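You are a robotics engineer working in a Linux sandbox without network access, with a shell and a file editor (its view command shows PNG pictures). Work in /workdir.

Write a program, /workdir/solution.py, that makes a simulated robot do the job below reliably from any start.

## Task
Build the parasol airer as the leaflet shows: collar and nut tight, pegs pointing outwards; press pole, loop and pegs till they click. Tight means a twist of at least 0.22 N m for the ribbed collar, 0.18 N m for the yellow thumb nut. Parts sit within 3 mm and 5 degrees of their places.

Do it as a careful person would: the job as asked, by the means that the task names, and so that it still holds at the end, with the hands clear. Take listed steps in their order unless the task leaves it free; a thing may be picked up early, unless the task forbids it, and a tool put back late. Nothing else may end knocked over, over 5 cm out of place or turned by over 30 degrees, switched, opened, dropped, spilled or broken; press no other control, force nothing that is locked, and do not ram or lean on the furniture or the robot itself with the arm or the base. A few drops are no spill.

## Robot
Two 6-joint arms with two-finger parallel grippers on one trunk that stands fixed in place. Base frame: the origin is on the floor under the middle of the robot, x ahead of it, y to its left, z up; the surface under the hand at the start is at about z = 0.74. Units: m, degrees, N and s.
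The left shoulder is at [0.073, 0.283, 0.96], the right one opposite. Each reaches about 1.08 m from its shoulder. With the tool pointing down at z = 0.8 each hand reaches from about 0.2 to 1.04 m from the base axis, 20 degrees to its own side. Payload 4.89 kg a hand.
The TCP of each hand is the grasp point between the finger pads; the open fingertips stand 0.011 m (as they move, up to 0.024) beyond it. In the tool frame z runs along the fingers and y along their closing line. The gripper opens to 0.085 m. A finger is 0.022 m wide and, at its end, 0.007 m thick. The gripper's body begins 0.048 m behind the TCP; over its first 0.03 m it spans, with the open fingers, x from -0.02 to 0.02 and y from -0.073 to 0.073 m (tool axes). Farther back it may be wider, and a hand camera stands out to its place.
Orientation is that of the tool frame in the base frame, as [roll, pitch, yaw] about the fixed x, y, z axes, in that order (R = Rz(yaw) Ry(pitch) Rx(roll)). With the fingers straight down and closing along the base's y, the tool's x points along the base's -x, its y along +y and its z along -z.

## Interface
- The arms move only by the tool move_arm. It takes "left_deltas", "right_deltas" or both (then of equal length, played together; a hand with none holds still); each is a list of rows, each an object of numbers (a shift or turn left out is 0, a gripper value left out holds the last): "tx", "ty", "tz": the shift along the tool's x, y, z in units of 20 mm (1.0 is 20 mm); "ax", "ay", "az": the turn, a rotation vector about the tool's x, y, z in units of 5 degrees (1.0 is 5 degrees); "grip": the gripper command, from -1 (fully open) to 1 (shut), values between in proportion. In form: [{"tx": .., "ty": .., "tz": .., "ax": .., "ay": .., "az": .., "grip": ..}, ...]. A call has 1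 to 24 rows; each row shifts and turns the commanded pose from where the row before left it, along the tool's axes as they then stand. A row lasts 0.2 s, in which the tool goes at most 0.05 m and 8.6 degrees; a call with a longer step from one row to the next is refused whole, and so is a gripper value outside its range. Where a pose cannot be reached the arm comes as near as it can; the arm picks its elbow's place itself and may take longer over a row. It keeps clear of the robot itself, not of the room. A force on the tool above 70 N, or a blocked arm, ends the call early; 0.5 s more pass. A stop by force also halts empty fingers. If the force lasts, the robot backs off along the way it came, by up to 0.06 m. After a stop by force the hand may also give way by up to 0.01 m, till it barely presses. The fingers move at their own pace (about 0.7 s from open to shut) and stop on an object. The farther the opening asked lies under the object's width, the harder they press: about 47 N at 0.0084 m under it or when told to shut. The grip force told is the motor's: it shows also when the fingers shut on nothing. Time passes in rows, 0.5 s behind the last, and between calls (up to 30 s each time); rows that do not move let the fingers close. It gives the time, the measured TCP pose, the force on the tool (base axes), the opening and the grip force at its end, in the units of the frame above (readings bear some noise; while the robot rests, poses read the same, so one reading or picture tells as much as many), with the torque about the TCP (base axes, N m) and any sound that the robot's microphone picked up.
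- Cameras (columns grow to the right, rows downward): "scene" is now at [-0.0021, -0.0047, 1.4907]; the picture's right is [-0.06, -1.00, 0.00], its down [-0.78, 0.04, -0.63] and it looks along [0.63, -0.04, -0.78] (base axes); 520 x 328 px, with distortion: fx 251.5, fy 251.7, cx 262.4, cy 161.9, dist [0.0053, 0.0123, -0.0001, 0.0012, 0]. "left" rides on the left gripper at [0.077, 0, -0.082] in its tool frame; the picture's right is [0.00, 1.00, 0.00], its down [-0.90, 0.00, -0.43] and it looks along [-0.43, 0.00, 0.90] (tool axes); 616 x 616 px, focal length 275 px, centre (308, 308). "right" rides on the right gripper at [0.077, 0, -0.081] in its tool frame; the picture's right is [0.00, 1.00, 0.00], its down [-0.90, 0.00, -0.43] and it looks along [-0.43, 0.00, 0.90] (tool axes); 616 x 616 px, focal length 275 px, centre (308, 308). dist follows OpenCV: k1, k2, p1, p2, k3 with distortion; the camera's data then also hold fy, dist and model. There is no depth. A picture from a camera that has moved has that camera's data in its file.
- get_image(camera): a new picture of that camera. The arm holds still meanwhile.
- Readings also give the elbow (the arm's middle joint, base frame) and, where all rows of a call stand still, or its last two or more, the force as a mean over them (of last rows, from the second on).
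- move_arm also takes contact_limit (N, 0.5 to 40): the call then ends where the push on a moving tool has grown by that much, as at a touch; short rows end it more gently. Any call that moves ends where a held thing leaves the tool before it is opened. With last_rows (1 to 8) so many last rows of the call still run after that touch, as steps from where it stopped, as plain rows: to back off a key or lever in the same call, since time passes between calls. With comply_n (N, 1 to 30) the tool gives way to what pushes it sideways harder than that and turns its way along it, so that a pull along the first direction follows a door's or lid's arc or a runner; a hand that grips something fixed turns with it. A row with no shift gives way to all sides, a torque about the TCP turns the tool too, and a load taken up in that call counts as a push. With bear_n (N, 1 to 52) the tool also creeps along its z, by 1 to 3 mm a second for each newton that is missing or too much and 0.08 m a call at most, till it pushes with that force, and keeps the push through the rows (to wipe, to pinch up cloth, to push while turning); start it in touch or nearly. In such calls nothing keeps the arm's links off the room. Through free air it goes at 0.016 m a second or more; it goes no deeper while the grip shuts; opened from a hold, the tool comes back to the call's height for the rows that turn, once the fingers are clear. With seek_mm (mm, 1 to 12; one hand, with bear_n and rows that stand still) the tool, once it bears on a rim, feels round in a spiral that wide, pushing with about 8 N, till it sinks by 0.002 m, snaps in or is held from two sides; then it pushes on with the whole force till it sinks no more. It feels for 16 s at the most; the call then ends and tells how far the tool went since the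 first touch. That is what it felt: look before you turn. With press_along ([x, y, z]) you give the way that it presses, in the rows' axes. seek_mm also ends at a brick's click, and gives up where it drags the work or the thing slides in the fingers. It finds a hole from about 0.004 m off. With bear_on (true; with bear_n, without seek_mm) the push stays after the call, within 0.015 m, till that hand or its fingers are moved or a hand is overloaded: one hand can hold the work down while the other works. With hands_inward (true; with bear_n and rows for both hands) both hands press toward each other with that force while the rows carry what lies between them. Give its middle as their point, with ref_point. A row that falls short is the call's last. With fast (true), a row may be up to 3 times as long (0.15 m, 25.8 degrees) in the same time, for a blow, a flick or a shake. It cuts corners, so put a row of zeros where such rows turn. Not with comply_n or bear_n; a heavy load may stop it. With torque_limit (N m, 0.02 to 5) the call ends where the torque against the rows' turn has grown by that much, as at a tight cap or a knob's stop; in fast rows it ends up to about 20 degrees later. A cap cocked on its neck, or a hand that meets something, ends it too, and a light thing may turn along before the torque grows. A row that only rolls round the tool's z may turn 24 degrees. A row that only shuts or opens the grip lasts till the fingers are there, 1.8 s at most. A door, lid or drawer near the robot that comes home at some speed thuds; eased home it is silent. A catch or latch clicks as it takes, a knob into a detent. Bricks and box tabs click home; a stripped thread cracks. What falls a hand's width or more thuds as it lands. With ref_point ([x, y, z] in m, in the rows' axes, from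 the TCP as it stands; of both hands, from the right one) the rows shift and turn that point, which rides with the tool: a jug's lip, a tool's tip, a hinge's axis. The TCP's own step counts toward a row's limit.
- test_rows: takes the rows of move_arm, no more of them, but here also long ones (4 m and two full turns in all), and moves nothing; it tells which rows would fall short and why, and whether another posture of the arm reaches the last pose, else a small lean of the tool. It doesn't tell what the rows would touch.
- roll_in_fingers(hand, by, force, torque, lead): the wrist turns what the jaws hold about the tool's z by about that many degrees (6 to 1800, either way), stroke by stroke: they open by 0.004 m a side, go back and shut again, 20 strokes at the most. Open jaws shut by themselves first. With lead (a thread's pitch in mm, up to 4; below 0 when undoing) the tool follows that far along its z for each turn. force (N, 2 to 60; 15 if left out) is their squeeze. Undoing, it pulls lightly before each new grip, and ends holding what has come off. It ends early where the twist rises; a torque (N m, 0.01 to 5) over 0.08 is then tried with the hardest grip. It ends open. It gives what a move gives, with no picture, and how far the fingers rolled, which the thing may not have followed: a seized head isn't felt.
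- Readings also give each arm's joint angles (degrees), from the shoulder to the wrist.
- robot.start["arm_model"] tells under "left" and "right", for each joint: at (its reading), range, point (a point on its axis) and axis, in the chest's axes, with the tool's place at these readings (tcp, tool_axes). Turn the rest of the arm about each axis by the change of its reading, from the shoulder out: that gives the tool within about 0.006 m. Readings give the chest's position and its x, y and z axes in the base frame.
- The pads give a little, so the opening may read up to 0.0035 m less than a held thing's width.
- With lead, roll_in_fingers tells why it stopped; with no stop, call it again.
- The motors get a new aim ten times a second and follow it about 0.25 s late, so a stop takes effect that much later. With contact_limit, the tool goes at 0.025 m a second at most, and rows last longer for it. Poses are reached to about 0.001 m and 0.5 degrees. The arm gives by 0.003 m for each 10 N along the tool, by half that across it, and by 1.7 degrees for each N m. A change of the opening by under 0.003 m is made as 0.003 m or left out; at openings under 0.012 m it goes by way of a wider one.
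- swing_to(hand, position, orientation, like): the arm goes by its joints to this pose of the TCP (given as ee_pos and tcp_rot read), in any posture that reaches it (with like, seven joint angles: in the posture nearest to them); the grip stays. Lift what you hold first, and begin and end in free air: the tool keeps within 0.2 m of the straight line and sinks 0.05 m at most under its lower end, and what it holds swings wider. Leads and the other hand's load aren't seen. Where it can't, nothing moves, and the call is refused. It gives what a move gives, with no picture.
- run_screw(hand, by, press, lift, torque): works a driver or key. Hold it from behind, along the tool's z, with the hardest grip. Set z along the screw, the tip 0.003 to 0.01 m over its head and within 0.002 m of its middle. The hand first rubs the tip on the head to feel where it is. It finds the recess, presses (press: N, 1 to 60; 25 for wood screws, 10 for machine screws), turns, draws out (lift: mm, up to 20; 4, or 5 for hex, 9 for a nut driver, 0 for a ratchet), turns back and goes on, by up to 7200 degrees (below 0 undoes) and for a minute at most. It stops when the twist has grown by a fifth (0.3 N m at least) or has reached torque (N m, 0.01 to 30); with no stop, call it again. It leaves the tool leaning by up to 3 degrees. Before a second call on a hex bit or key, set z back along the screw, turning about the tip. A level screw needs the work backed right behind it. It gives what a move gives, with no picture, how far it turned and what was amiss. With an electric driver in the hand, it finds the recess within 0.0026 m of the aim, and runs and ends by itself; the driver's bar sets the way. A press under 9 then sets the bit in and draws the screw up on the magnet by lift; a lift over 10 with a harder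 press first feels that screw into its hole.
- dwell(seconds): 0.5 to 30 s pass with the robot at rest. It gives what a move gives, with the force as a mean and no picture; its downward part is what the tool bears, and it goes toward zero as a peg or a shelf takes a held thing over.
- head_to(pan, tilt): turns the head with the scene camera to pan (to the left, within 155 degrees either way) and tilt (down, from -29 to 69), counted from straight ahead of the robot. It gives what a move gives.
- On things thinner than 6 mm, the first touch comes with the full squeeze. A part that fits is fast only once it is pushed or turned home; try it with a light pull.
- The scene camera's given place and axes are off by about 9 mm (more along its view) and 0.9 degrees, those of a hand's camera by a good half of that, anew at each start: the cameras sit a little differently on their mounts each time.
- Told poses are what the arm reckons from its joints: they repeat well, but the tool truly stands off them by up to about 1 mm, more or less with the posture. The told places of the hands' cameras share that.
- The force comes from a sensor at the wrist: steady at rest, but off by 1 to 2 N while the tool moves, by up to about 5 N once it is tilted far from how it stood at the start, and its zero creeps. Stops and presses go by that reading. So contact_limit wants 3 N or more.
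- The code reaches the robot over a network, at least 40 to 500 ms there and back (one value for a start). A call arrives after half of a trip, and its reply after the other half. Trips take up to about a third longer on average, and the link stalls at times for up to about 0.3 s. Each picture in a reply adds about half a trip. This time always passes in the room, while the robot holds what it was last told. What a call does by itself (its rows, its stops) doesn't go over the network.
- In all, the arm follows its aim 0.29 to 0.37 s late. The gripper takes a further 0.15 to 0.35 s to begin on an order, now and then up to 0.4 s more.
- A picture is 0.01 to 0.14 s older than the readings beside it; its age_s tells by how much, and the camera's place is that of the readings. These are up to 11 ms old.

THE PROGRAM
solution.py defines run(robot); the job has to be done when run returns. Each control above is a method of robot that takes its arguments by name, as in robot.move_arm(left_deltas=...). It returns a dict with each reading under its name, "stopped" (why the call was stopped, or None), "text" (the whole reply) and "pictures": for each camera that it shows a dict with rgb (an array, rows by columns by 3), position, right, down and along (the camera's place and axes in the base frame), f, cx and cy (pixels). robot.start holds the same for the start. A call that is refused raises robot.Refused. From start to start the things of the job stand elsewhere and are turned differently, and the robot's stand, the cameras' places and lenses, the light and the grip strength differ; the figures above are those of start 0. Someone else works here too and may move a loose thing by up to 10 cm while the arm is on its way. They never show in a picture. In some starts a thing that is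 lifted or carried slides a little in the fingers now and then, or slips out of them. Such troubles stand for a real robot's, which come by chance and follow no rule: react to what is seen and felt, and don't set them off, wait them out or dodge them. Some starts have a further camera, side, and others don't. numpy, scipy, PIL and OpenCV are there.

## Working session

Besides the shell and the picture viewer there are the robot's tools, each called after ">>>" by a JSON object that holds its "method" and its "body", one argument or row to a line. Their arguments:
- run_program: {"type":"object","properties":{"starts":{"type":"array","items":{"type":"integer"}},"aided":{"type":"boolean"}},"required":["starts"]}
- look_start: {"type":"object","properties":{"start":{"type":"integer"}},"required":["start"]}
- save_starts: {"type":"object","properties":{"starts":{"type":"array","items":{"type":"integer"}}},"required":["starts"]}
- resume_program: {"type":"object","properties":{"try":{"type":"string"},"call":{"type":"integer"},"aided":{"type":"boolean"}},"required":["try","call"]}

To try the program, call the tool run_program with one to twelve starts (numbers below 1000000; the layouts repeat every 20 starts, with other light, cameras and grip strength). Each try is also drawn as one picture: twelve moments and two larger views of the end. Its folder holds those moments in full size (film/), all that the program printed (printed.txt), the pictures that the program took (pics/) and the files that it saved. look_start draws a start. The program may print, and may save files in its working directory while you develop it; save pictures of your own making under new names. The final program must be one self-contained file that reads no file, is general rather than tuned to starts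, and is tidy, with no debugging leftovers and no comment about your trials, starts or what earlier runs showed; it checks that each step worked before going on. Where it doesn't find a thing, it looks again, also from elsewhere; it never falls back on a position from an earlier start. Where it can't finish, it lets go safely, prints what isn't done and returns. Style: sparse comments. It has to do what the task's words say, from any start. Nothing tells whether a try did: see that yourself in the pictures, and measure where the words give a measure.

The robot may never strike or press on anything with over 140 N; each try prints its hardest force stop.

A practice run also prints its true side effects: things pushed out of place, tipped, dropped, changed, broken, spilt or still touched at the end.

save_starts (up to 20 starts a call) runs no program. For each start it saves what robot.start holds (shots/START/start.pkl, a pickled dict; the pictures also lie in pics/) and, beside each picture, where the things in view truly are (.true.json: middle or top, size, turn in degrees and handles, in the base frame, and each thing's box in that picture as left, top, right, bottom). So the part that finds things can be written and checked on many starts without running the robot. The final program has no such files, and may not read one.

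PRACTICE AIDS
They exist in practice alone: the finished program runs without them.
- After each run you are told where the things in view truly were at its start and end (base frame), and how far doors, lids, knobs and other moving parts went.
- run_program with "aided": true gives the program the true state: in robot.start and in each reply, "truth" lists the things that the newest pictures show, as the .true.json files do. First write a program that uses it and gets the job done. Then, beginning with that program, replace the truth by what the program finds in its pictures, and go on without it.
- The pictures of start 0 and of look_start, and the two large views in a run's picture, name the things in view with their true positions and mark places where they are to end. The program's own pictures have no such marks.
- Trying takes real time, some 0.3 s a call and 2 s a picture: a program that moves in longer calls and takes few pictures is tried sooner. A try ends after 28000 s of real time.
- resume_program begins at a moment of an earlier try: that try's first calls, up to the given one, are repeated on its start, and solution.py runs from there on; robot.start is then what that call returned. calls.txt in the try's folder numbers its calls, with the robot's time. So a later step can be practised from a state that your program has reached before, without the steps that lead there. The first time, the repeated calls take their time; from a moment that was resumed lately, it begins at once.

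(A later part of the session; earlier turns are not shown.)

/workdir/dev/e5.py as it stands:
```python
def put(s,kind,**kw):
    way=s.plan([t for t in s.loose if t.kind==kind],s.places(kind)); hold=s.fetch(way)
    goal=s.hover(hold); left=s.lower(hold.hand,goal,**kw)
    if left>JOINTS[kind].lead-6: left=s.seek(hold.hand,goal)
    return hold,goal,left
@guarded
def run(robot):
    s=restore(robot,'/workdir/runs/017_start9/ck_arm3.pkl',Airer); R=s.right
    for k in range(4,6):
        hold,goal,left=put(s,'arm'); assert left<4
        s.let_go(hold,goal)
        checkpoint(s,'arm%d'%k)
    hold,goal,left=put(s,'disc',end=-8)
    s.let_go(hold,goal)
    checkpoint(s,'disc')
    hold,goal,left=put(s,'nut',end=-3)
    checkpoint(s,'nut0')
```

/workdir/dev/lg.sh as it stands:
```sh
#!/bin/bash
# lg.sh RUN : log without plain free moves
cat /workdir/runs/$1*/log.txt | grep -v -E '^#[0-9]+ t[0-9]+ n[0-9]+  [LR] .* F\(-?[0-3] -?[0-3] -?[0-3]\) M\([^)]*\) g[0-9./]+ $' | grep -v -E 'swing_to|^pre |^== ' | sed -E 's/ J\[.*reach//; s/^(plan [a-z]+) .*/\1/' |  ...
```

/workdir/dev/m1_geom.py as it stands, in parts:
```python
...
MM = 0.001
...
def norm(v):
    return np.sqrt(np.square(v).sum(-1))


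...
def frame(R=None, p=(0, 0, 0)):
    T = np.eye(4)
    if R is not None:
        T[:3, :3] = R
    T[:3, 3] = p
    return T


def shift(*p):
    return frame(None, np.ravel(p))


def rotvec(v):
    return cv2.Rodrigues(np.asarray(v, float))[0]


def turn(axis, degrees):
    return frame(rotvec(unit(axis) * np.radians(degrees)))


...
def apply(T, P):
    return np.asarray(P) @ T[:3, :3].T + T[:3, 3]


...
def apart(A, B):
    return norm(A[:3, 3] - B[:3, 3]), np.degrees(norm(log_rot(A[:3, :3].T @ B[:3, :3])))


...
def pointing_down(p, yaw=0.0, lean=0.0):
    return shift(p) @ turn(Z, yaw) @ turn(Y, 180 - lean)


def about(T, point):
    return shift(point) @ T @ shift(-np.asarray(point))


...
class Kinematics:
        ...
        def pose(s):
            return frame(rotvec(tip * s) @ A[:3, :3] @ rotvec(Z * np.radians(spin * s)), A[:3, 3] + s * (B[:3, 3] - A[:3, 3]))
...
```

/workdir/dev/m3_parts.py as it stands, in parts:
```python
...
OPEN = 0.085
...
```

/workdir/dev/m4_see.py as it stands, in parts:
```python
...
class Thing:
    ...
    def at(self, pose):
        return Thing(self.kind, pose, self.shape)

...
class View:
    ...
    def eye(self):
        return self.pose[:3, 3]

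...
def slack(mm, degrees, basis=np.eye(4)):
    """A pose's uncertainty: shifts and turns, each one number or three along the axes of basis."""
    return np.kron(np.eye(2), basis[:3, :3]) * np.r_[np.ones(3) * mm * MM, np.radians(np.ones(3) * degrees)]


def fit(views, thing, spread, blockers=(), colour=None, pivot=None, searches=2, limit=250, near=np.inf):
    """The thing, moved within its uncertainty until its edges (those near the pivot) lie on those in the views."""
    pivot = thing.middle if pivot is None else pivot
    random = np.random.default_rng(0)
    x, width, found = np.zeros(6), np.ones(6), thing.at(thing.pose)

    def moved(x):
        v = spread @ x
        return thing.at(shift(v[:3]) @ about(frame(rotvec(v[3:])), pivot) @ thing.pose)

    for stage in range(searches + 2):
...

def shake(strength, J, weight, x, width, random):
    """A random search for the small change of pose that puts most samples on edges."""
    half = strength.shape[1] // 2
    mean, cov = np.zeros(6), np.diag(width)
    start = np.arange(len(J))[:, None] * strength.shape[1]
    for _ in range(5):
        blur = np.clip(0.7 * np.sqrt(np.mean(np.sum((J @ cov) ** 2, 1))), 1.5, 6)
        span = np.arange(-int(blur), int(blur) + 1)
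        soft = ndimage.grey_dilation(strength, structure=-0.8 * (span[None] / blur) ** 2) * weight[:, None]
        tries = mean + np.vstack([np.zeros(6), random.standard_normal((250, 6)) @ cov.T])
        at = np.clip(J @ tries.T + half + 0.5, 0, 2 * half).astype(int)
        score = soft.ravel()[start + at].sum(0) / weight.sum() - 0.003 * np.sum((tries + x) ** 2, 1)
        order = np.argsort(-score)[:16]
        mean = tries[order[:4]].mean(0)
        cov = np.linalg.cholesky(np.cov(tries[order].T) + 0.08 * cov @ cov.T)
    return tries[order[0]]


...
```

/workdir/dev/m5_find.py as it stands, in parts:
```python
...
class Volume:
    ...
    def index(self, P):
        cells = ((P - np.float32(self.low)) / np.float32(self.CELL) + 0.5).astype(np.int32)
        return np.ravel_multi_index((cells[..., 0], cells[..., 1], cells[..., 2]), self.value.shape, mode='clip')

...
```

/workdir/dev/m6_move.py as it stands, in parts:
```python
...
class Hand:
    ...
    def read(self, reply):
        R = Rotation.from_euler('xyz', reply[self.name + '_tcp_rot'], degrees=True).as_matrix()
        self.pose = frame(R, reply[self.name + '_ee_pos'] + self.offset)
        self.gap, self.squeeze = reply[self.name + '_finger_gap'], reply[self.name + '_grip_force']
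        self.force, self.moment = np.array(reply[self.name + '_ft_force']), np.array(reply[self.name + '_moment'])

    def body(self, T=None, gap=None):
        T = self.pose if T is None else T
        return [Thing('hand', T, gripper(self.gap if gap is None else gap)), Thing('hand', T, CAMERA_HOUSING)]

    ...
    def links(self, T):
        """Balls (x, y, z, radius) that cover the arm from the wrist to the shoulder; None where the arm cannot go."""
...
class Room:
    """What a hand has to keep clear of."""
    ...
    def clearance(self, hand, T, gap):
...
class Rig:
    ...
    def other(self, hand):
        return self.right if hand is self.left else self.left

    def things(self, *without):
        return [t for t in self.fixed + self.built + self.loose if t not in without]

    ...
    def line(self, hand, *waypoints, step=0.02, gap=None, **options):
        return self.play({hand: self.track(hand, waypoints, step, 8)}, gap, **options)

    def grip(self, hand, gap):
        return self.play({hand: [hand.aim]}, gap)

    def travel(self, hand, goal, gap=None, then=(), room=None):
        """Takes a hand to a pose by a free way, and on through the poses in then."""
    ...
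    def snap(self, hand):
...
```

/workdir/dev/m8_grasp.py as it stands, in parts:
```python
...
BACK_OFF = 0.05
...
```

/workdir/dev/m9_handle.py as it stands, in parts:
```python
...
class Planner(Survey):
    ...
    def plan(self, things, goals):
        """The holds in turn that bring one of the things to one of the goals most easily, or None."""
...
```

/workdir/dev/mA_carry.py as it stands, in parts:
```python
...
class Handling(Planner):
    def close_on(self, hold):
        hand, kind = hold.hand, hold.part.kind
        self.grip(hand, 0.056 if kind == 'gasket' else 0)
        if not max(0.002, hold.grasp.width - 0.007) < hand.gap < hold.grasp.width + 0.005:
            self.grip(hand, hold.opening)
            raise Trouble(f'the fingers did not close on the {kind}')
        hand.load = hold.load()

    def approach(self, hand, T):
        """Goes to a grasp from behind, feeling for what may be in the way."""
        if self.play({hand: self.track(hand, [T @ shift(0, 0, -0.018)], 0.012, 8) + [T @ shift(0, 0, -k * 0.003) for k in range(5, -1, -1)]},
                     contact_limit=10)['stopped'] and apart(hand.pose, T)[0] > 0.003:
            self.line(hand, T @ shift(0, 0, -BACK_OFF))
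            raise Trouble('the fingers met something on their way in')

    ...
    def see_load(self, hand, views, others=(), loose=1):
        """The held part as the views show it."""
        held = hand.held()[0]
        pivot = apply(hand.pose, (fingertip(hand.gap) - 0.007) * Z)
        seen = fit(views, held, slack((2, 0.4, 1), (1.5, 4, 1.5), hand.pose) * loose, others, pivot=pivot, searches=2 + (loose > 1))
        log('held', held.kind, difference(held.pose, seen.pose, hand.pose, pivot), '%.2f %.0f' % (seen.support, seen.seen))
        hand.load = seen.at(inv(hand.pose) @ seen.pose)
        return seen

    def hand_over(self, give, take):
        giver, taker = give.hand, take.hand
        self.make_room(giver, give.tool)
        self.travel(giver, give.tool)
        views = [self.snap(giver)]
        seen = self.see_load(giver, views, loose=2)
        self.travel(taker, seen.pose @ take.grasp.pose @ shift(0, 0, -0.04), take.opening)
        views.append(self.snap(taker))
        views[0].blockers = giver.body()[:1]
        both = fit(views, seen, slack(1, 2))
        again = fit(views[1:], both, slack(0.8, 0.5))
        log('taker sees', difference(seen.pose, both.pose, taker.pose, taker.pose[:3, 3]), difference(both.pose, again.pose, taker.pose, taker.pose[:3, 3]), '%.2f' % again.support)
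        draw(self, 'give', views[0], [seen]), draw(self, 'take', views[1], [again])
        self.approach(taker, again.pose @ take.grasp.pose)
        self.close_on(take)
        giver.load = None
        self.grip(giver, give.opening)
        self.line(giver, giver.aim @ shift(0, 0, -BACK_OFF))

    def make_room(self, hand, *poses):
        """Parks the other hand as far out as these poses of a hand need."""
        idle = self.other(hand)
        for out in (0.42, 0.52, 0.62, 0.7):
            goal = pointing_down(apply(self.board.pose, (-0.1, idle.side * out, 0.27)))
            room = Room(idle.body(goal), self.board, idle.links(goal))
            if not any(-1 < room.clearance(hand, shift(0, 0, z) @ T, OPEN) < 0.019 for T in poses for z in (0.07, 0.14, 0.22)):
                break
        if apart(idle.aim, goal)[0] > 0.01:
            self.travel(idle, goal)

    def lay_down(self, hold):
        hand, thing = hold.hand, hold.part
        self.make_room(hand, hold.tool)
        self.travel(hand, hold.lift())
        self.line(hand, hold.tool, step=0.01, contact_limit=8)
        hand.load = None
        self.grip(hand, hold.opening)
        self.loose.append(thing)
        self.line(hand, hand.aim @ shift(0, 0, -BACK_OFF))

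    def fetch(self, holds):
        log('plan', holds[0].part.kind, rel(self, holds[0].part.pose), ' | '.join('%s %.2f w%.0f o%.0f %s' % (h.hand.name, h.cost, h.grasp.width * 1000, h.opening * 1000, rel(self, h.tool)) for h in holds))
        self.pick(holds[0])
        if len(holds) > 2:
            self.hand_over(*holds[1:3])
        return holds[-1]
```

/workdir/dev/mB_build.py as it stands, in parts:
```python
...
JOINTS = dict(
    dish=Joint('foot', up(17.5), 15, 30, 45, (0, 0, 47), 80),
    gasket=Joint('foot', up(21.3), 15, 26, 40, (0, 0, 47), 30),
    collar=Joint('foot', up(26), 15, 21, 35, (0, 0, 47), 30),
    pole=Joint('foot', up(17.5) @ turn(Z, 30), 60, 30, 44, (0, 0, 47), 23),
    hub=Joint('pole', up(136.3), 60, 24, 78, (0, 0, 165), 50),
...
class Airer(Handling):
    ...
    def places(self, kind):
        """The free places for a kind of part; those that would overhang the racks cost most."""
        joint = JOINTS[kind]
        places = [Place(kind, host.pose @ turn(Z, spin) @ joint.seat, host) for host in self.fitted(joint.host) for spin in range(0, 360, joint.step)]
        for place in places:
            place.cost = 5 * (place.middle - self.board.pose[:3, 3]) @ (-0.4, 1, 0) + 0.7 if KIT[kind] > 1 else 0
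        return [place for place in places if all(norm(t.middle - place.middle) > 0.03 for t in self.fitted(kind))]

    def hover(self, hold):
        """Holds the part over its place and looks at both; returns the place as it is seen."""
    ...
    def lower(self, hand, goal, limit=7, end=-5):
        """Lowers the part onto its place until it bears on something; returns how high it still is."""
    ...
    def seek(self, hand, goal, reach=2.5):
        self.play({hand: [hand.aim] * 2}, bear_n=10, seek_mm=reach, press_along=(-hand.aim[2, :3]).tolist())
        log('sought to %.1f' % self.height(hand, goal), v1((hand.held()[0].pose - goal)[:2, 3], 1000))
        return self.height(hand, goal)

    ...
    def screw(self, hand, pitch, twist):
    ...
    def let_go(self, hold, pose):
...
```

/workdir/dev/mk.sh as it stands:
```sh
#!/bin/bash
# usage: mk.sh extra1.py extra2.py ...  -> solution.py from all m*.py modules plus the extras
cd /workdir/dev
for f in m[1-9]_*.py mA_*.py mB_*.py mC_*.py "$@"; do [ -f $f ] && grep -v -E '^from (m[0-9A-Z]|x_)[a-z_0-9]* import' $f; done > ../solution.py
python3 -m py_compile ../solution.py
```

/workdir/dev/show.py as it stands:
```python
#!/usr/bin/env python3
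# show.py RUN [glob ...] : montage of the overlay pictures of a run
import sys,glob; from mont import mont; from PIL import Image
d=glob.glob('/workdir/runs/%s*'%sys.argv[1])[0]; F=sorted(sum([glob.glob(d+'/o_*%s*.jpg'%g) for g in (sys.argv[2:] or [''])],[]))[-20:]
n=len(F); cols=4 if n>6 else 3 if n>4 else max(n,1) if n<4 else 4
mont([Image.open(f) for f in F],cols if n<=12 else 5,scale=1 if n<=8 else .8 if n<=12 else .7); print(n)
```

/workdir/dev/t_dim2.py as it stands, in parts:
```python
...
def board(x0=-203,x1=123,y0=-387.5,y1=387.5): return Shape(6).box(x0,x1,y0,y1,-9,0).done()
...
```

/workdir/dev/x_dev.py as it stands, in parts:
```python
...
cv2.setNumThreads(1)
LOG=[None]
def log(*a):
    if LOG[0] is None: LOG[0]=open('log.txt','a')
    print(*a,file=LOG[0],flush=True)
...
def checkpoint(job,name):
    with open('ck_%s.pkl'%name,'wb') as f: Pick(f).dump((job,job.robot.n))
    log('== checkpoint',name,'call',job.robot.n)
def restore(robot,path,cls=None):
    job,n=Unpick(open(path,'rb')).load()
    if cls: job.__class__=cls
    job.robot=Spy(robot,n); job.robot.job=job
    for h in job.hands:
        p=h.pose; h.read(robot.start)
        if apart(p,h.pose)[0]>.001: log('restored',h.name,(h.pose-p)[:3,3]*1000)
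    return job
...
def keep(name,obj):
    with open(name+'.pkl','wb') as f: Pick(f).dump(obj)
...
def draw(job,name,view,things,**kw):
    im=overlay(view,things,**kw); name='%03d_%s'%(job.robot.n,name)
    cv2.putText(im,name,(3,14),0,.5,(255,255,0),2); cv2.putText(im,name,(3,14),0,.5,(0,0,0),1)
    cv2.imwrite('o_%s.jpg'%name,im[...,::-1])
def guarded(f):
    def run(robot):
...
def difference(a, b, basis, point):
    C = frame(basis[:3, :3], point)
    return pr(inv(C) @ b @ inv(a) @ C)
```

```bash
cd /workdir/dev; python3 - <<'E'
import re
s=open('mA_carry.py').read()
old=s[s.index("    def make_room"):s.index("    def lay_down")]
new='''    def make_room(self, hand, *poses):
        """Parks the other hand as far out as these poses of a hand need."""
        idle = self.other(hand)
        parked = idle.side * (idle.aim[1, 3] - self.board.pose[1, 3])
        for out in (0.42, 0.52, 0.62, 0.7):
            goal = pointing_down(apply(self.board.pose, (-0.1, idle.side * out, 0.27)))
            room = Room(idle.body(goal), self.board, idle.links(goal))
            if out > parked - 0.02 and not any(-1 < room.clearance(hand, shift(0, 0, z) @ T, OPEN) < 0.019
                                               for T in (hand.aim, *poses) for z in (0.07, 0.14, 0.22)):
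                break
        if apart(idle.aim, goal)[0] > 0.01:
            self.travel(idle, goal)

'''
open('mA_carry.py','w').write(s.replace(old,new))
E
./mk.sh x_dev.py e5.py; python3 mock.py; grep -v '^#' /tmp/log.txt | cut -c1-400
```

```text
mock ok 12s
plan arm (133.1 119.7 9.6) (1.7 4.6 164.5) right 1.17 w10 o26 (110.0 126.9 35.9) (178.3 -4.6 -15.5) | right 1.54 w10 o20 (-36.3 22.1 204.4) (-180.0 0.0 -30.0)
pre arm (0.0 0.0 0.0) (-0.0 0.0 0.0) 0.60 0.80 200
held arm (0.0 0.0 0.0) (0.0 0.0 0.0) 0.60 200
goal (0.0 -0.0 -0.0) (0.0 0.0 0.0) 0.60 200
lowered to -3.8
after arm (-17.3 11.1 176.1) (-0.0 -0.0 150.0) 0.60
plan arm (-149.6 196.9 4.8) (91.7 -1.0 105.4) right 2.21 w21 o37 (-168.0 306.1 30.9) (178.2 -20.0 -74.0) | right 0.86 w21 o35 (-102.0 253.0 164.8) (-135.0 0.0 -50.0) | left 1.04 w10 o24 (-18.0 227.0 135.2) (137.0 14.7 -34.8) | left 1.02 w10 o20 (-36.3 -19.1 199.3) (-180.0 0.0 30.0)
pre arm (-0.0 0.0 0.0) (0.0 0.0 0.0) 0.60 0.80 200
held arm (-0.0 0.0 0.0) (-0.0 0.0 0.0) 0.60 200
taker sees (0.0 0.0 0.0) (0.0 0.0 -0.0) (0.0 0.0 0.0) (0.0 0.0 -0.0) 0.60
held arm (0.0 0.0 0.0) (-0.0 0.0 0.0) 0.60 200
goal (0.0 -0.0 -0.0) (0.0 0.0 0.0) 0.60 200
lowered to -3.1
after arm (-17.3 -8.1 176.1) (-0.0 -0.0 -150.0) 0.60
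plan disc (-167.9 -249.0 7.5) (-0.0 -0.0 0.0) right 0.29 w57 o73 (-167.9 -249.0 29.7) (-180.0 -0.0 -135.0) | right 0.36 w57 o67 (1.0 -0.9 209.8) (180.0 -0.0 -134.9)
pre disc (0.0 0.0 0.0) (0.0 0.0 0.0) 0.60 0.80 200
held disc (0.0 0.0 0.0) (-0.0 0.0 0.0) 0.60 200
goal (0.0 0.0 -0.0) (0.0 0.0 0.0) 0.60 200
lowered to -6.0
after disc (1.0 -0.9 187.6) (0.0 0.0 0.1) 0.60
plan nut (-169.7 -333.8 0.0) (0.0 -0.0 -129.5) right 0.30 w29 o45 (-169.7 -333.8 26.4) (-180.0 -0.0 -159.5) | right 0.08 w29 o39 (1.0 -0.9 222.9) (180.0 -0.0 -164.9)
pre nut (-0.0 0.0 0.0) (-0.0 0.0 -0.0) 0.60 0.80 200
held nut (0.0 -0.0 0.0) (0.0 0.0 -0.0) 0.60 200
goal (0.0 0.0 -0.0) (0.0 0.0 0.0) 0.60 200
lowered to -1.0
```

>>> {"method": "resume_program", "body": {
  "try": "017_start9",
  "call": 175
}}

```text
start 9: the program ran to its end; ended at 502 s after 38 calls; force stops 0; side effects: pa arm2 is still touched; picture: runs/018_start9/film.png
truly, at the start (base frame, m): drip dish middle [0.62, -0.285, 0.758], turned -90.0 degrees; dish gasket middle [0.485, -0.335, 0.761], turned -90.0 degrees; slotted hub middle [0.509, -0.114, 0.76], turned -72.0 degrees; airer arm middle [0.625, 0.372, 0.77], turned 0.0 degrees; airer arm middle [0.625, 0.335, 0.77], turned 0.0 degrees; airer arm middle [0.422, 0.261, 0.755], turned 105.0 degrees; airer arm middle [0.625, 0.261, 0.77], turned 0.0 degrees; airer arm middle [0.625, 0.224, 0.77], turned 0.0 degrees; airer arm middle [0.666, 0.145, 0.756], turned 165.0 degrees; clamp disc middle [0.417, -0.24, 0.761], turned -90.0 degrees; ribbed collar middle [0.49, -0.245, 0.757], turned -90.0 degrees; six-sided pole middle [0.42, 0.007, 0.769], turned 97.0 degrees; clip-on peg middle [0.521, 0.229, 0.756], turned 164.0 degrees; clip-on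 peg middle [0.488, 0.362, 0.756], turned 67.0 degrees; clip-on peg middle [0.477, 0.298, 0.795], turned -180.0 degrees; clip-on peg middle [0.477, 0.26, 0.795], turned -180.0 degrees
truly, at the end (base frame, m): drip dish middle [0.584, 0.01, 0.776], turned -91.0 degrees; dish gasket middle [0.586, 0.011, 0.772], turned -90.0 degrees; slotted hub middle [0.585, 0.011, 0.914], turned -89.0 degrees; airer arm middle [0.651, -0.026, 0.925], turned -29.0 degrees; airer arm middle [0.65, 0.049, 0.925], turned 31.0 degrees; airer arm middle [0.522, -0.027, 0.93], turned -149.0 degrees; airer arm middle [0.586, -0.064, 0.925], turned -89.0 degrees; airer arm middle [0.584, 0.086, 0.925], turned 91.0 degrees; airer arm middle [0.52, 0.048, 0.925], turned 151.0 degrees; clamp disc middle [0.417, -0.24, 0.761], turned -90.0 degrees; ribbed collar middle [0.585, 0.01, 0.783], turned -98.0 degrees; six-sided pole middle [0.585, 0.01, 0.87], turned -30.0 degrees; clip-on peg middle [0.521, 0.229, 0.756], turned 164.0 degrees; clip-on peg middle [0.488, 0.362, 0.756], turned 67.0 degrees; clip-on peg middle [0.477, 0.298, 0.795], turned -180.0 degrees; clip-on peg middle [0.477, 0.26, 0.795], turned -180.0 degrees
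EXC AssertionError()
```

```bash
cd /workdir/dev; ./lg.sh 018 400; python3 show.py 018
```

```text
plan arm
#179 t423 n12 contact_limit=10 R p(111.5 128.6 36.1) e(2.1 -0.0 0.1) 0.3 F(-0 -0 1) M(0.02 -0.02 -0.01) g25.5/0 
held arm (-1.7 -0.1 -0.1) (-0.0 -0.2 -0.1) 0.70 71
goal (0.0 0.5 0.2) (-0.0 -0.0 1.2) 0.63 100
#186 t443 n13 contact_limit=7 R p(-34.3 21.4 204.5) e(1.0 0.4 5.0) 0.5 F(-0 -0 1) M(0.05 0.01 0.00) g9.9/37 row 13 (right hand): TOUCH
lowered to 0.1
after arm (-17.5 11.9 176.4) (0.4 0.2 149.8) 0.62
plan arm
#194 t458 n12 contact_limit=10 R p(-168.6 307.1 31.1) e(0.2 -0.2 -0.1) 0.1 F(0 1 0) M(-0.05 0.02 0.00) g36.8/0 
held arm (-1.3 -0.3 1.1) (-1.8 -2.5 -1.2) 0.69 158
taker sees (-0.8 2.1 -0.0) (0.5 0.1 -0.4) (-1.0 0.1 -0.0) (0.0 0.1 0.0) 0.67
#201 t472 n11 contact_limit=10 L p(-18.5 230.9 134.7) e(0.2 -0.4 0.1) 0.2 F(-3 -1 2) M(0.21 -0.40 0.12) g23.9/0 
held arm (-1.4 0.1 0.2) (-0.6 3.9 -0.0) 0.58 74
goal (0.9 -0.9 -0.0) (-0.0 -0.0 1.3) 0.67 97
#210 t493 n13 contact_limit=7 L p(-31.5 -20.4 221.4) e(1.2 -0.8 27.0) 0.4 F(-1 -0 3) M(0.00 -0.12 0.01) g9.9/37 row 3 (left hand): TOUCH
lowered to 22.1
#212 t501 n2 bear_n=10 seek_mm=2.5 press_along=[0.06 0.01 1.  ] L p(-35.9 -20.7 203.3) e(-4.3 -0.3 -18.0) 0.9 F(-1 -0 2) M(0.06 -0.06 0.02) g9.9/37 the left tool went since the first touch: [-0.0043, -0.0004, -0.0182] | row 2 (left hand): it sank and bears again, or is held from two sides; the commanded pose is now the measured one
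sought to 4.3 (-2.7 -1.3)
Traceback (most recent call last):
  File "solution.py", line 1857, in run
    try: f(robot)
         ~^^^^^^^
  File "solution.py", line 1876, in run
    hold,goal,left=put(s,'arm'); assert left<4
                                        ^^^^^^
AssertionError

7
```

View /workdir/pics/a.png

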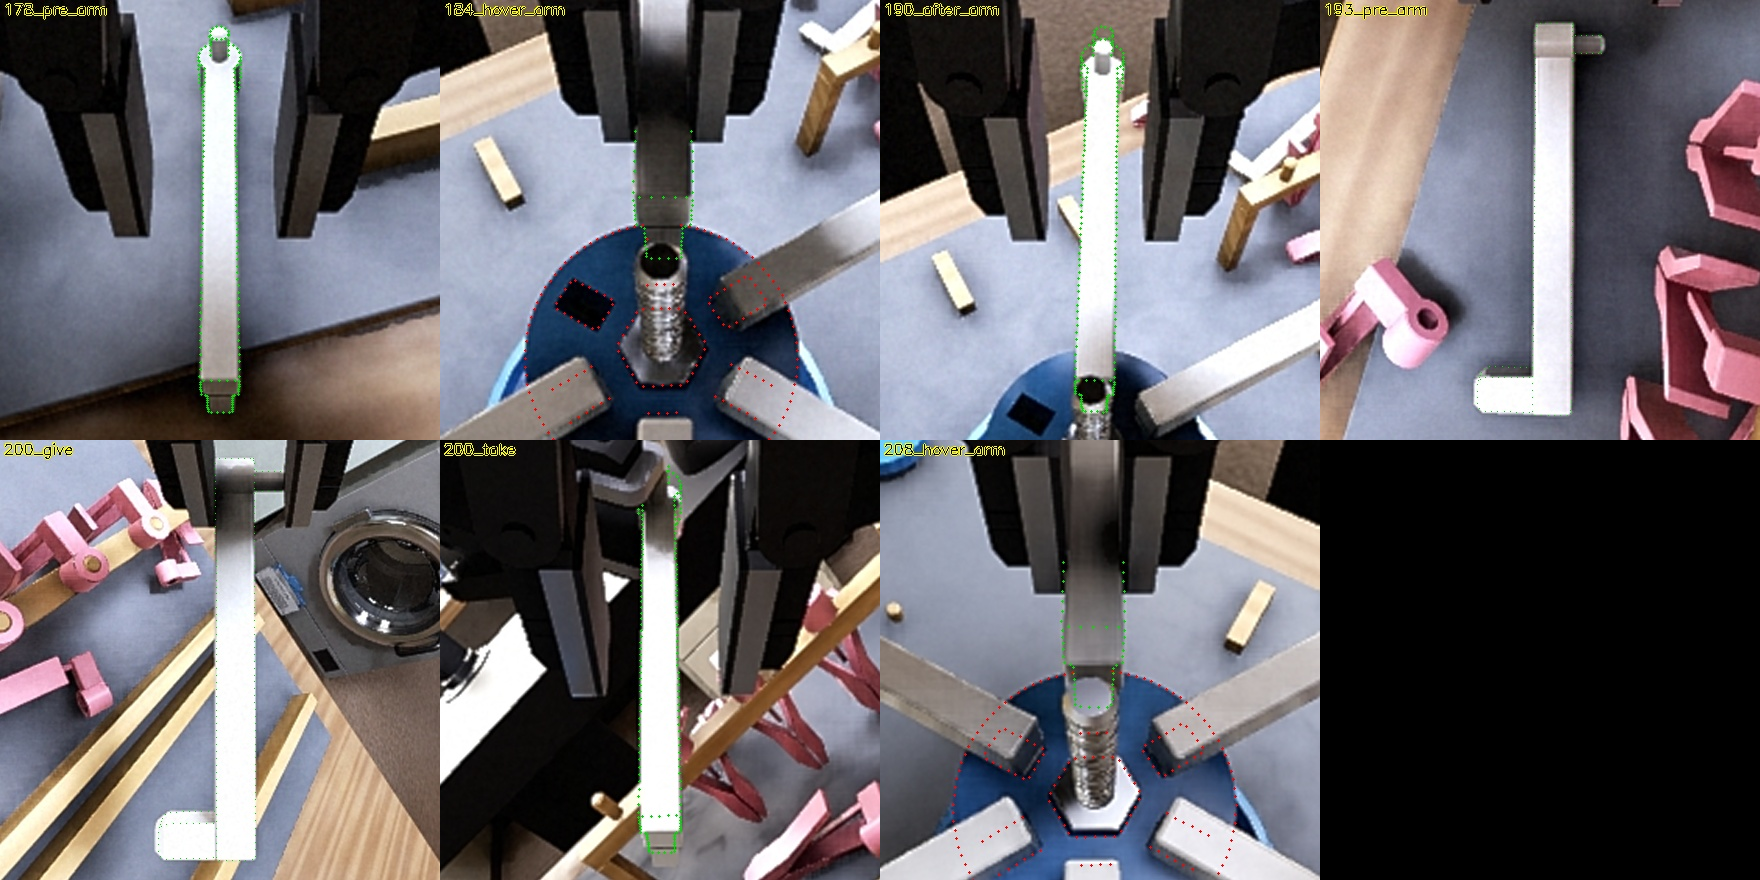

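```bash
cd /workdir/dev; grep '==' ../runs/018_start9/log.txt; python3 - <<'E'
s=open('mA_carry.py').read()
old=s[s.index("    def hand_over"):s.index("    def make_room")]
new='''    def hand_over(self, give, take):
        giver, taker = give.hand, take.hand
        self.make_room(giver, give.tool)
        self.travel(giver, give.tool)
        seen = self.see_load(giver, [self.snap(giver)], loose=2)
        room, grasp = self.room(taker), seen.pose @ take.grasp.pose
        sides = [grasp @ turn(X, side) @ shift(0, 0, -back) for back in (0.06, 0.09) for side in (28, -28, 15, -15)]
        views = []
        for pose in [T for T in sides if room.clearance(taker, T, take.opening) > 0.01][:1] + [grasp @ shift(0, 0, -0.04)]:
            self.travel(taker, pose, take.opening, room=room)
            views.append(self.snap(taker))
        again = best_fit(views, seen, slack(2.5, 2, grasp), pivot=grasp[:3, 3])
        log('taker sees', len(views), difference(seen.pose, again.pose, taker.pose, grasp[:3, 3]), '%.2f' % again.support)
        draw(self, 'take0', views[0], [again]), draw(self, 'take', views[-1], [again])
        self.approach(taker, again.pose @ take.grasp.pose)
        self.close_on(take)
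        giver.load = None
        self.grip(giver, give.opening)
        self.line(giver, giver.aim @ shift(0, 0, -BACK_OFF))

'''
s=s.replace(old,new)
s=s.replace("seen = fit(views, held, slack((2, 0.4, 1), (1.5, 4, 1.5), hand.pose) * loose, others, pivot=pivot, searches=2 + (loose > 1))","seen = best_fit(views, held, slack((1.5, 0.4, 1), (1.5, 3, 1.5), hand.pose) * loose, others, pivot=pivot)")
open('mA_carry.py','w').write(s)
s=open('m4_see.py').read()
s=s.replace('''def shake(''','''def best_fit(views, thing, spread, blockers=(), pivot=None, **options):
    """As fit, but also from starts well off to all sides; those have to fit clearly better."""
    pivot = thing.middle if pivot is None else pivot
    best = fit(views, thing, 0.5 * spread, blockers, pivot=pivot, **options)
    worth = best.support + 0.02
    for x in np.vstack([np.zeros(6), 2 * np.eye(6), -2 * np.eye(6)]):
        start = thing.at(displaced(spread @ x, pivot) @ thing.pose)
        if not x.any() or norm(apply(start.pose, thing.shape.hull) - apply(thing.pose, thing.shape.hull)).max() > 1.5 * MM:
            found = fit(views, start, spread, blockers, pivot=pivot, **options)
            if found.support * min(1, found.seen / max(0.7 * best.seen, 1)) > worth:
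                best, worth = found, found.support
    return best


def shake(''')
s=s.replace('''        v = spread @ x
        return thing.at(shift(v[:3]) @ about(frame(rotvec(v[3:])), pivot) @ thing.pose)
''','''        return thing.at(displaced(spread @ x, pivot) @ thing.pose)
''')
s=s.replace('''def fit(views''','''def displaced(v, pivot):
    return shift(v[:3]) @ about(frame(rotvec(v[3:])), pivot)


def fit(views''')
open('m4_see.py','w').write(s)
s=open('x_dev.py').read()
s=s.replace("    cv2.imwrite('o_%s.jpg'%name,im[...,::-1])","    cv2.imwrite('o_%s.jpg'%name,im[...,::-1])\n    if KEEP: view.picture=None; keep('v_'+name,(view,things,job.things(),[h.pose for h in job.hands],[h.load for h in job.hands]))")
s=s.replace("LOG=[None]","LOG=[None]; KEEP=True")
open('x_dev.py','w').write(s)
E
cat > e5.py <<'E'


def put(s,kind,**kw):
    way=s.plan([t for t in s.loose if t.kind==kind],s.places(kind)); hold=s.fetch(way)
    goal=s.hover(hold); left=s.lower(hold.hand,goal,**kw)
    if left>JOINTS[kind].lead-6: left=s.seek(hold.hand,goal)
    return hold,goal,left
@guarded
def run(robot):
    s=restore(robot,'/workdir/runs/018_start9/ck_arm4.pkl',Airer); R=s.right
    for k in range(5,6):
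        hold,goal,left=put(s,'arm'); assert left<7
        s.let_go(hold,goal)
        checkpoint(s,'arm%d'%k)
    hold,goal,left=put(s,'disc',end=-8)
    s.let_go(hold,goal)
    checkpoint(s,'disc')
    hold,goal,left=put(s,'nut',end=-3)
    checkpoint(s,'nut0')
    s.screw(hold.hand,1.25,0.3)
    s.let_go(hold,goal)
    checkpoint(s,'nut')
E
./mk.sh x_dev.py e5.py; python3 mock.py; tail -3 /tmp/log.txt | cut -c1-200; df -h /workdir | tail -1
```

```text
== checkpoint arm4 call 190
mock ok 14s
#264 t111 n1  R p(1.0 -0.9 221.9) e(0.0 0.0 0.0) 0.0 F(0 0 0) M(0.00 0.00 0.00) g38.6/30 heard: snap
#265 t112 n5  R p(1.1 -0.9 271.9) e(0.0 0.0 0.0) 0.0 F(0 0 0) M(0.00 0.00 0.00) g38.6/30 heard: snap
after nut (1.0 -0.9 196.6) (-0.0 -0.0 -134.9) 0.60
/dev/vda        252G  2.6G   79G   4% /
```

>>> {"method": "resume_program", "body": {
  "try": "018_start9",
  "call": 190
}}

```text
start 9: the program ran to its end; ended at 790 s after 86 calls; force stops 0; side effects: none; picture: runs/019_start9/film.png
truly, at the start (base frame, m): drip dish middle [0.62, -0.285, 0.758], turned -90.0 degrees; dish gasket middle [0.485, -0.335, 0.761], turned -90.0 degrees; slotted hub middle [0.509, -0.114, 0.76], turned -72.0 degrees; airer arm middle [0.625, 0.372, 0.77], turned 0.0 degrees; airer arm middle [0.625, 0.335, 0.77], turned 0.0 degrees; airer arm middle [0.422, 0.261, 0.755], turned 105.0 degrees; airer arm middle [0.625, 0.261, 0.77], turned 0.0 degrees; airer arm middle [0.625, 0.224, 0.77], turned 0.0 degrees; airer arm middle [0.666, 0.145, 0.756], turned 165.0 degrees; clamp disc middle [0.417, -0.24, 0.761], turned -90.0 degrees; ribbed collar middle [0.49, -0.245, 0.757], turned -90.0 degrees; six-sided pole middle [0.42, 0.007, 0.769], turned 97.0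 degrees; clip-on peg middle [0.521, 0.229, 0.756], turned 164.0 degrees; clip-on peg middle [0.488, 0.362, 0.756], turned 67.0 degrees; clip-on peg middle [0.477, 0.298, 0.795], turned -180.0 degrees; clip-on peg middle [0.477, 0.26, 0.795], turned -180.0 degrees
truly, at the end (base frame, m): drip dish middle [0.584, 0.01, 0.776], turned -91.0 degrees; dish gasket middle [0.585, 0.011, 0.772], turned -91.0 degrees; slotted hub middle [0.585, 0.011, 0.914], turned -92.0 degrees; airer arm middle [0.648, -0.029, 0.927], turned -33.0 degrees; airer arm middle [0.652, 0.042, 0.927], turned 24.0 degrees; airer arm middle [0.518, -0.022, 0.927], turned -154.0 degrees; airer arm middle [0.582, -0.063, 0.927], turned -92.0 degrees; airer arm middle [0.591, 0.085, 0.927], turned 84.0 degrees; airer arm middle [0.523, 0.052, 0.927], turned 146.0 degrees; clamp disc middle [0.585, 0.01, 0.941], turned -108.0 degrees; ribbed collar middle [0.585, 0.011, 0.783], turned -98.0 degrees; six-sided pole middle [0.585, 0.011, 0.87], turned -30.0 degrees; clip-on peg middle [0.521, 0.229, 0.756], turned 164.0 degrees; clip-on peg middle [0.488, 0.362, 0.756], turned 67.0 degrees; clip-on peg middle [0.477, 0.298, 0.795], turned -179.0 degrees; clip-on peg middle [0.477, 0.26, 0.795], turned -179.0 degrees
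```

```bash
cd /workdir/dev; ./lg.sh 019 400; grep '==' ../runs/019*/log.txt; python3 show.py 019
```

```text
plan arm
#194 t459 n12 contact_limit=10 R p(-169.1 307.3 30.9) e(0.1 -0.1 0.0) 0.3 F(1 -0 1) M(0.08 0.07 -0.02) g36.8/0 
held arm (-4.0 0.1 3.2) (2.3 4.8 0.2) 0.72 162
taker sees 2 (2.3 -0.2 2.5) (1.8 0.3 -4.5) 0.66
#203 t475 n11 contact_limit=10 L p(-19.2 223.5 136.8) e(0.4 -0.3 0.0) 0.4 F(-2 -1 2) M(0.26 -0.41 0.07) g23.9/0 
held arm (-1.3 -0.0 0.9) (-0.3 1.5 0.0) 0.71 68
goal (1.1 -1.0 0.0) (-0.0 0.0 1.5) 0.68 97
#212 t496 n13 contact_limit=7 L p(-31.8 -20.8 217.4) e(1.3 -0.6 22.2) 0.7 F(-1 -0 1) M(0.04 -0.09 0.04) g9.9/37 row 6 (left hand): TOUCH
lowered to 17.4
#214 t503 n2 bear_n=10 seek_mm=2.5 press_along=[0.02 0.   1.  ] L p(-35.7 -20.7 199.0) e(-4.0 0.1 -18.4) 1.3 F(-0 0 3) M(0.00 -0.11 0.02) g9.9/37 the left tool went since the first touch: [-0.0041, 0.0003, -0.0182] | row 2 (left hand): it sank and bears again, or is held from two sides; the commanded pose is now the measured one
sought to -0.6 (-2.1 0.1)
after arm (-16.2 -8.8 175.9) (0.9 0.0 -150.5) 0.57
plan disc
#222 t522 n12 contact_limit=10 R p(-167.8 -248.1 31.0) e(0.5 0.7 1.0) 0.5 F(-0 -0 0) M(0.00 0.00 0.00) g72.9/0 
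held disc (1.5 0.0 0.4) (0.1 -0.2 0.0) 0.71 99
goal (0.2 -0.9 -0.0) (-0.0 -0.0 -0.0) 0.37 5
#228 t535 n23 contact_limit=7 R p(3.1 -1.2 247.2) e(0.7 -0.4 45.0) 0.6 F(-0 0 1) M(-0.01 -0.03 0.00) g57.5/37 row 5 (right hand): TOUCH
lowered to 37.0
#230 t543 n2 bear_n=10 seek_mm=2.5 press_along=[ 0.   -0.01  1.  ] R p(0.5 1.6 212.1) e(-2.6 2.8 -35.1) 0.2 F(-0 -0 3) M(0.05 -0.08 0.00) g57.5/37 the right tool went since the first touch: [-0.0025, 0.0024, -0.0352] | row 2 (right hand): it sank and bears again, or is held from two sides; the commanded pose is now the measured one
sought to 1.9 (-1.8 2.5)
after disc (-0.3 0.8 189.1) (0.9 -1.0 0.0) 0.72
plan nut
#237 t556 n12 contact_limit=10 R p(-170.9 -333.3 26.5) e(-0.2 0.5 0.1) 0.2 F(0 -0 1) M(0.02 0.01 0.00) g44.4/0 
held nut (1.9 -0.1 -1.7) (-0.2 -1.7 -0.0) 0.49 85
goal (-0.4 0.9 0.0) (0.0 0.0 -0.0) 0.42 6
#243 t567 n16 contact_limit=7 R p(3.4 0.6 250.5) e(0.4 -0.2 32.4) 0.2 F(0 -0 1) M(0.02 0.03 0.01) g31.5/36 row 3 (right hand): TOUCH
lowered to 29.4
#245 t575 n2 bear_n=10 seek_mm=2.5 press_along=[-0.03  0.    1.  ] R p(-0.1 2.0 230.9) e(-3.5 1.4 -19.6) 0.2 F(1 -0 1) M(0.07 0.12 -0.02) g31.5/37 the right tool went since the first touch: [-0.0036, 0.0013, -0.0195] | row 2 (right hand): it sank and bears again, or is held from two sides; the commanded pose is now the measured one
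sought to 9.9 (-3.0 1.1)
#247 t638 roll_in_fingers by=1500 lead=1.25 torque=0.07 force=20 R p(-0.0 2.3 228.0) e(0.1 0.4 -3.0) 140.4 F(0 -0 0) M(0.00 0.01 0.00) g47.1/0 fingers rolled: 860.0 | strokes: 6
#249 t698 roll_in_fingers by=1500 lead=1.25 torque=0.07 force=20 R p(0.2 2.0 226.4) e(0.2 -0.3 -1.7) 0.0 F(0 0 1) M(-0.06 0.01 0.01) g47.1/0 fingers rolled: 720.0 | strokes: 5
#251 t764 roll_in_fingers by=1500 lead=1.25 torque=0.07 force=20 R p(0.1 2.0 225.4) e(-0.1 0.0 -1.1) 156.4 F(0 -0 1) M(0.09 0.02 -0.01) g47.1/0 fingers rolled: 542.0 | strokes: 6 | stopped: the twist at the wrist rose to the torque asked for
twist 0.09
twist 0.08
twist 0.10
twist 0.11
twist 0.10
twist 0.12
twist 0.01
twist 0.07
twist 0.08
#263 t777 n1  R p(0.5 2.1 225.2) e(0.5 0.2 -0.2) 0.4 F(4 -0 0) M(0.27 0.04 0.10) g31.5/37 
twist 0.10
twist 0.10
twist 0.10
twist 0.12
#267 t780 n1  R p(1.0 1.7 225.1) e(1.0 -0.2 -0.3) 0.4 F(4 0 1) M(-0.03 0.04 0.14) g31.3/37 
twist 0.14
twist 0.17
#269 t782 n1  R p(0.8 1.7 225.1) e(0.8 -0.2 -0.3) 0.6 F(4 0 0) M(0.15 0.00 0.18) g31.3/36 
twist 0.18
twist 0.22
twist 0.25
twist 0.29
twist 0.32
after nut (-0.5 0.6 196.0) (0.3 0.1 -134.9) 0.31
== checkpoint arm5 call 218
== checkpoint disc call 234
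== checkpoint nut0 call 246
== checkpoint nut call 276
11
```

View /workdir/pics/a.png

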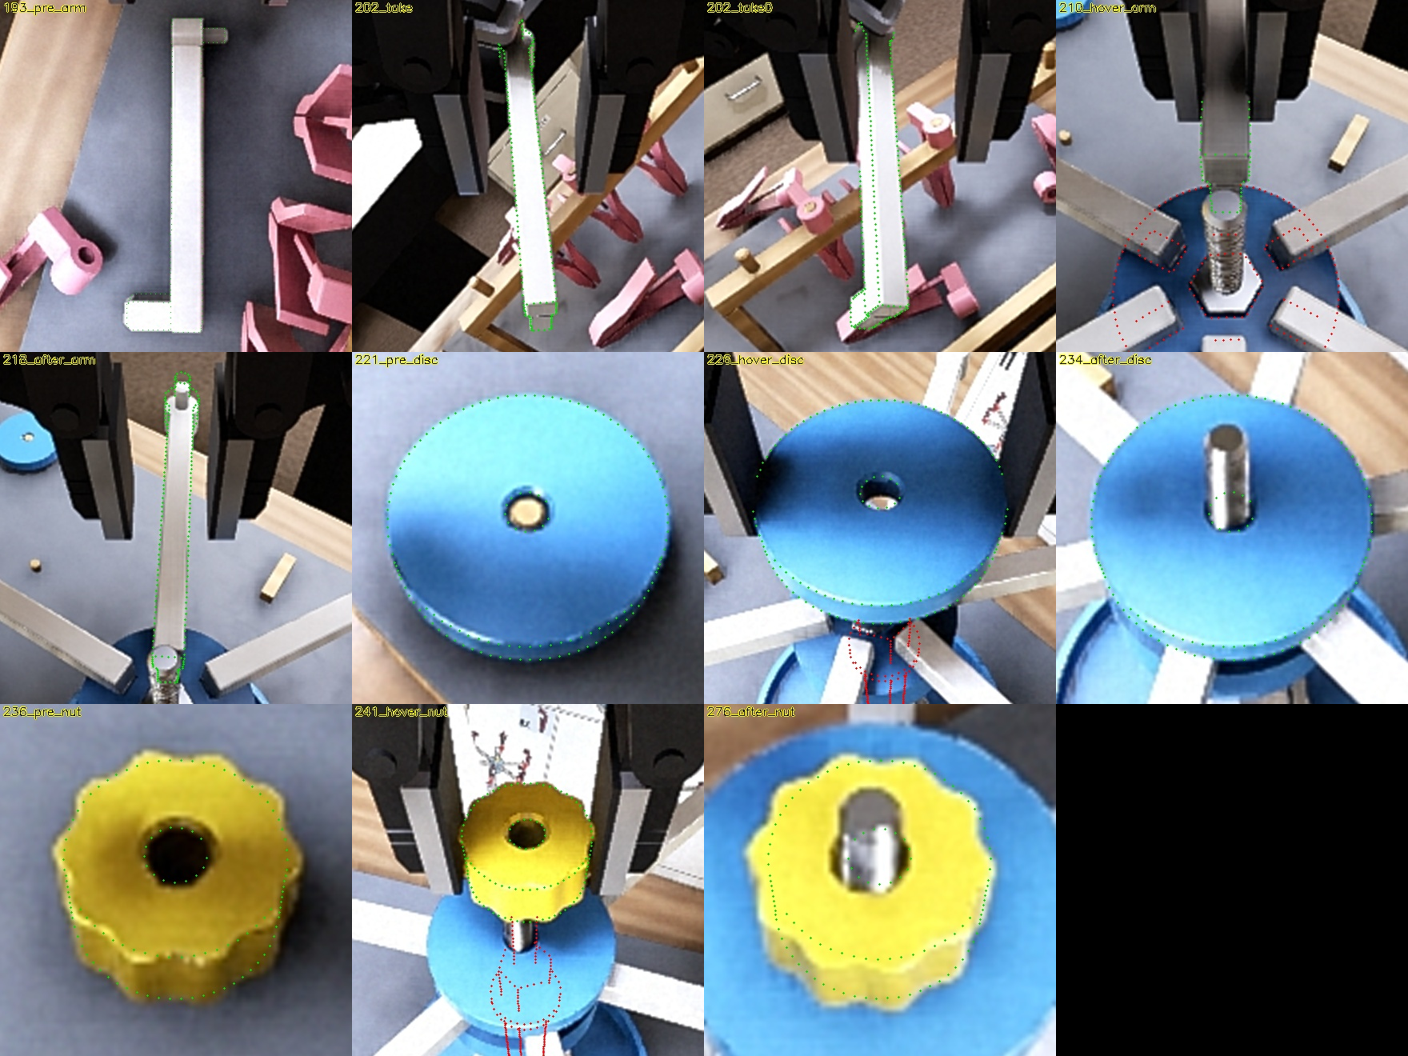

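```bash
cd /workdir/runs/019_start9; ls . film | head -50; python3 -c "
from PIL import Image
im=Image.open('film.png'); print(im.size)"; cat /workdir/shots/9/pics/*right.true.json | head -c 1500
```

```text
.:
calls.txt
ck_arm5.pkl
ck_disc.pkl
ck_nut.pkl
ck_nut0.pkl
film
film.png
log.txt
o_193_pre_arm.jpg
o_202_take.jpg
o_202_take0.jpg
o_210_hover_arm.jpg
o_218_after_arm.jpg
o_221_pre_disc.jpg
o_226_hover_disc.jpg
o_234_after_disc.jpg
o_236_pre_nut.jpg
o_241_hover_nut.jpg
o_276_after_nut.jpg
pics
printed.txt
solution.py
v_193_pre_arm.pkl
v_202_take.pkl
v_202_take0.pkl
v_210_hover_arm.pkl
v_218_after_arm.pkl
v_221_pre_disc.pkl
v_226_hover_disc.pkl
v_234_after_disc.pkl
v_236_pre_nut.pkl
v_241_hover_nut.pkl
v_276_after_nut.pkl

film:
00_411s.png
01_433s.png
02_459s.png
03_483s.png
04_517s.png
05_544s.png
06_544s.png
07_575s.png
08_638s.png
09_698s.png
10_764s.png
11_790s.png
(1280, 1000)
{"time_s": 0.0, "things": [{"name": "drip dish", "centre": [0.62, -0.285, 0.758], "size": [0.144, 0.143, 0.019], "yaw": -90.0, "tilt": 0, "foot_top_z": [0.749, 0.768], "box": [185, 176, 297, 289]}, {"name": "dish gasket", "centre": [0.485, -0.335, 0.761], "size": [0.058, 0.057, 0.005], "yaw": -90.0, "tilt": 0, "foot_top_z": [0.759, 0.764], "box": [157, 79, 212, 143]}, {"name": "slotted hub", "centre": [0.509, -0.114, 0.76], "size": [0.058, 0.058, 0.022], "yaw": -72.0, "tilt": 0, "foot_top_z": [0.749, 0.771], "box": [356, 106, 411, 168]}, {"name": "airer arm", "centre": [0.625, 0.372, 0.77], "size": [0.12, 0.014, 0.04], "yaw": 0.0, "tilt": 0, "foot_top_z": [0.75, 0.79]}, {"name": "airer arm", "centre": [0.625, 0.335, 0.77], "size": [0.12, 0.014, 0.04], "yaw": 0.0, "tilt": 0, "foot_top_z": [0.75, 0.79]}, {"name": "airer arm", "centre": [0.422, 0.261, 0.755], "size": [0.12, 0.014, 0.04], "yaw":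 105.0, "tilt": 90, "foot_top_z": [0.747, 0.763]}, {"name": "airer arm", "centre": [0.625, 0.261, 0.77], "size": [0.12, 0.014, 0.04], "yaw": 0.0, "tilt": 0, "foot_top_z": [0.75, 0.79]}, {"name": "airer arm", "centre": [0.625, 0.224, 0.77], "size": [0.12, 0.014, 0.04], "yaw": 0.0, "tilt": 0, "foot_top_z": [0.75, 0.79], "box": [606, 267, 616, 289]}, {"name": "airer arm", "centre": [0.666, 0.145, 0.756], "size": [0.12, 0.014, 0.04], "yaw": 165.0, "tilt": 5, "foot_top_z": [0.731, 0.781], "box": [518, 227, 590, 311]}, {"name": "clamp disc", "centre": [0.417, -0.24, 0.761], "size": [0.058, 0.057
```

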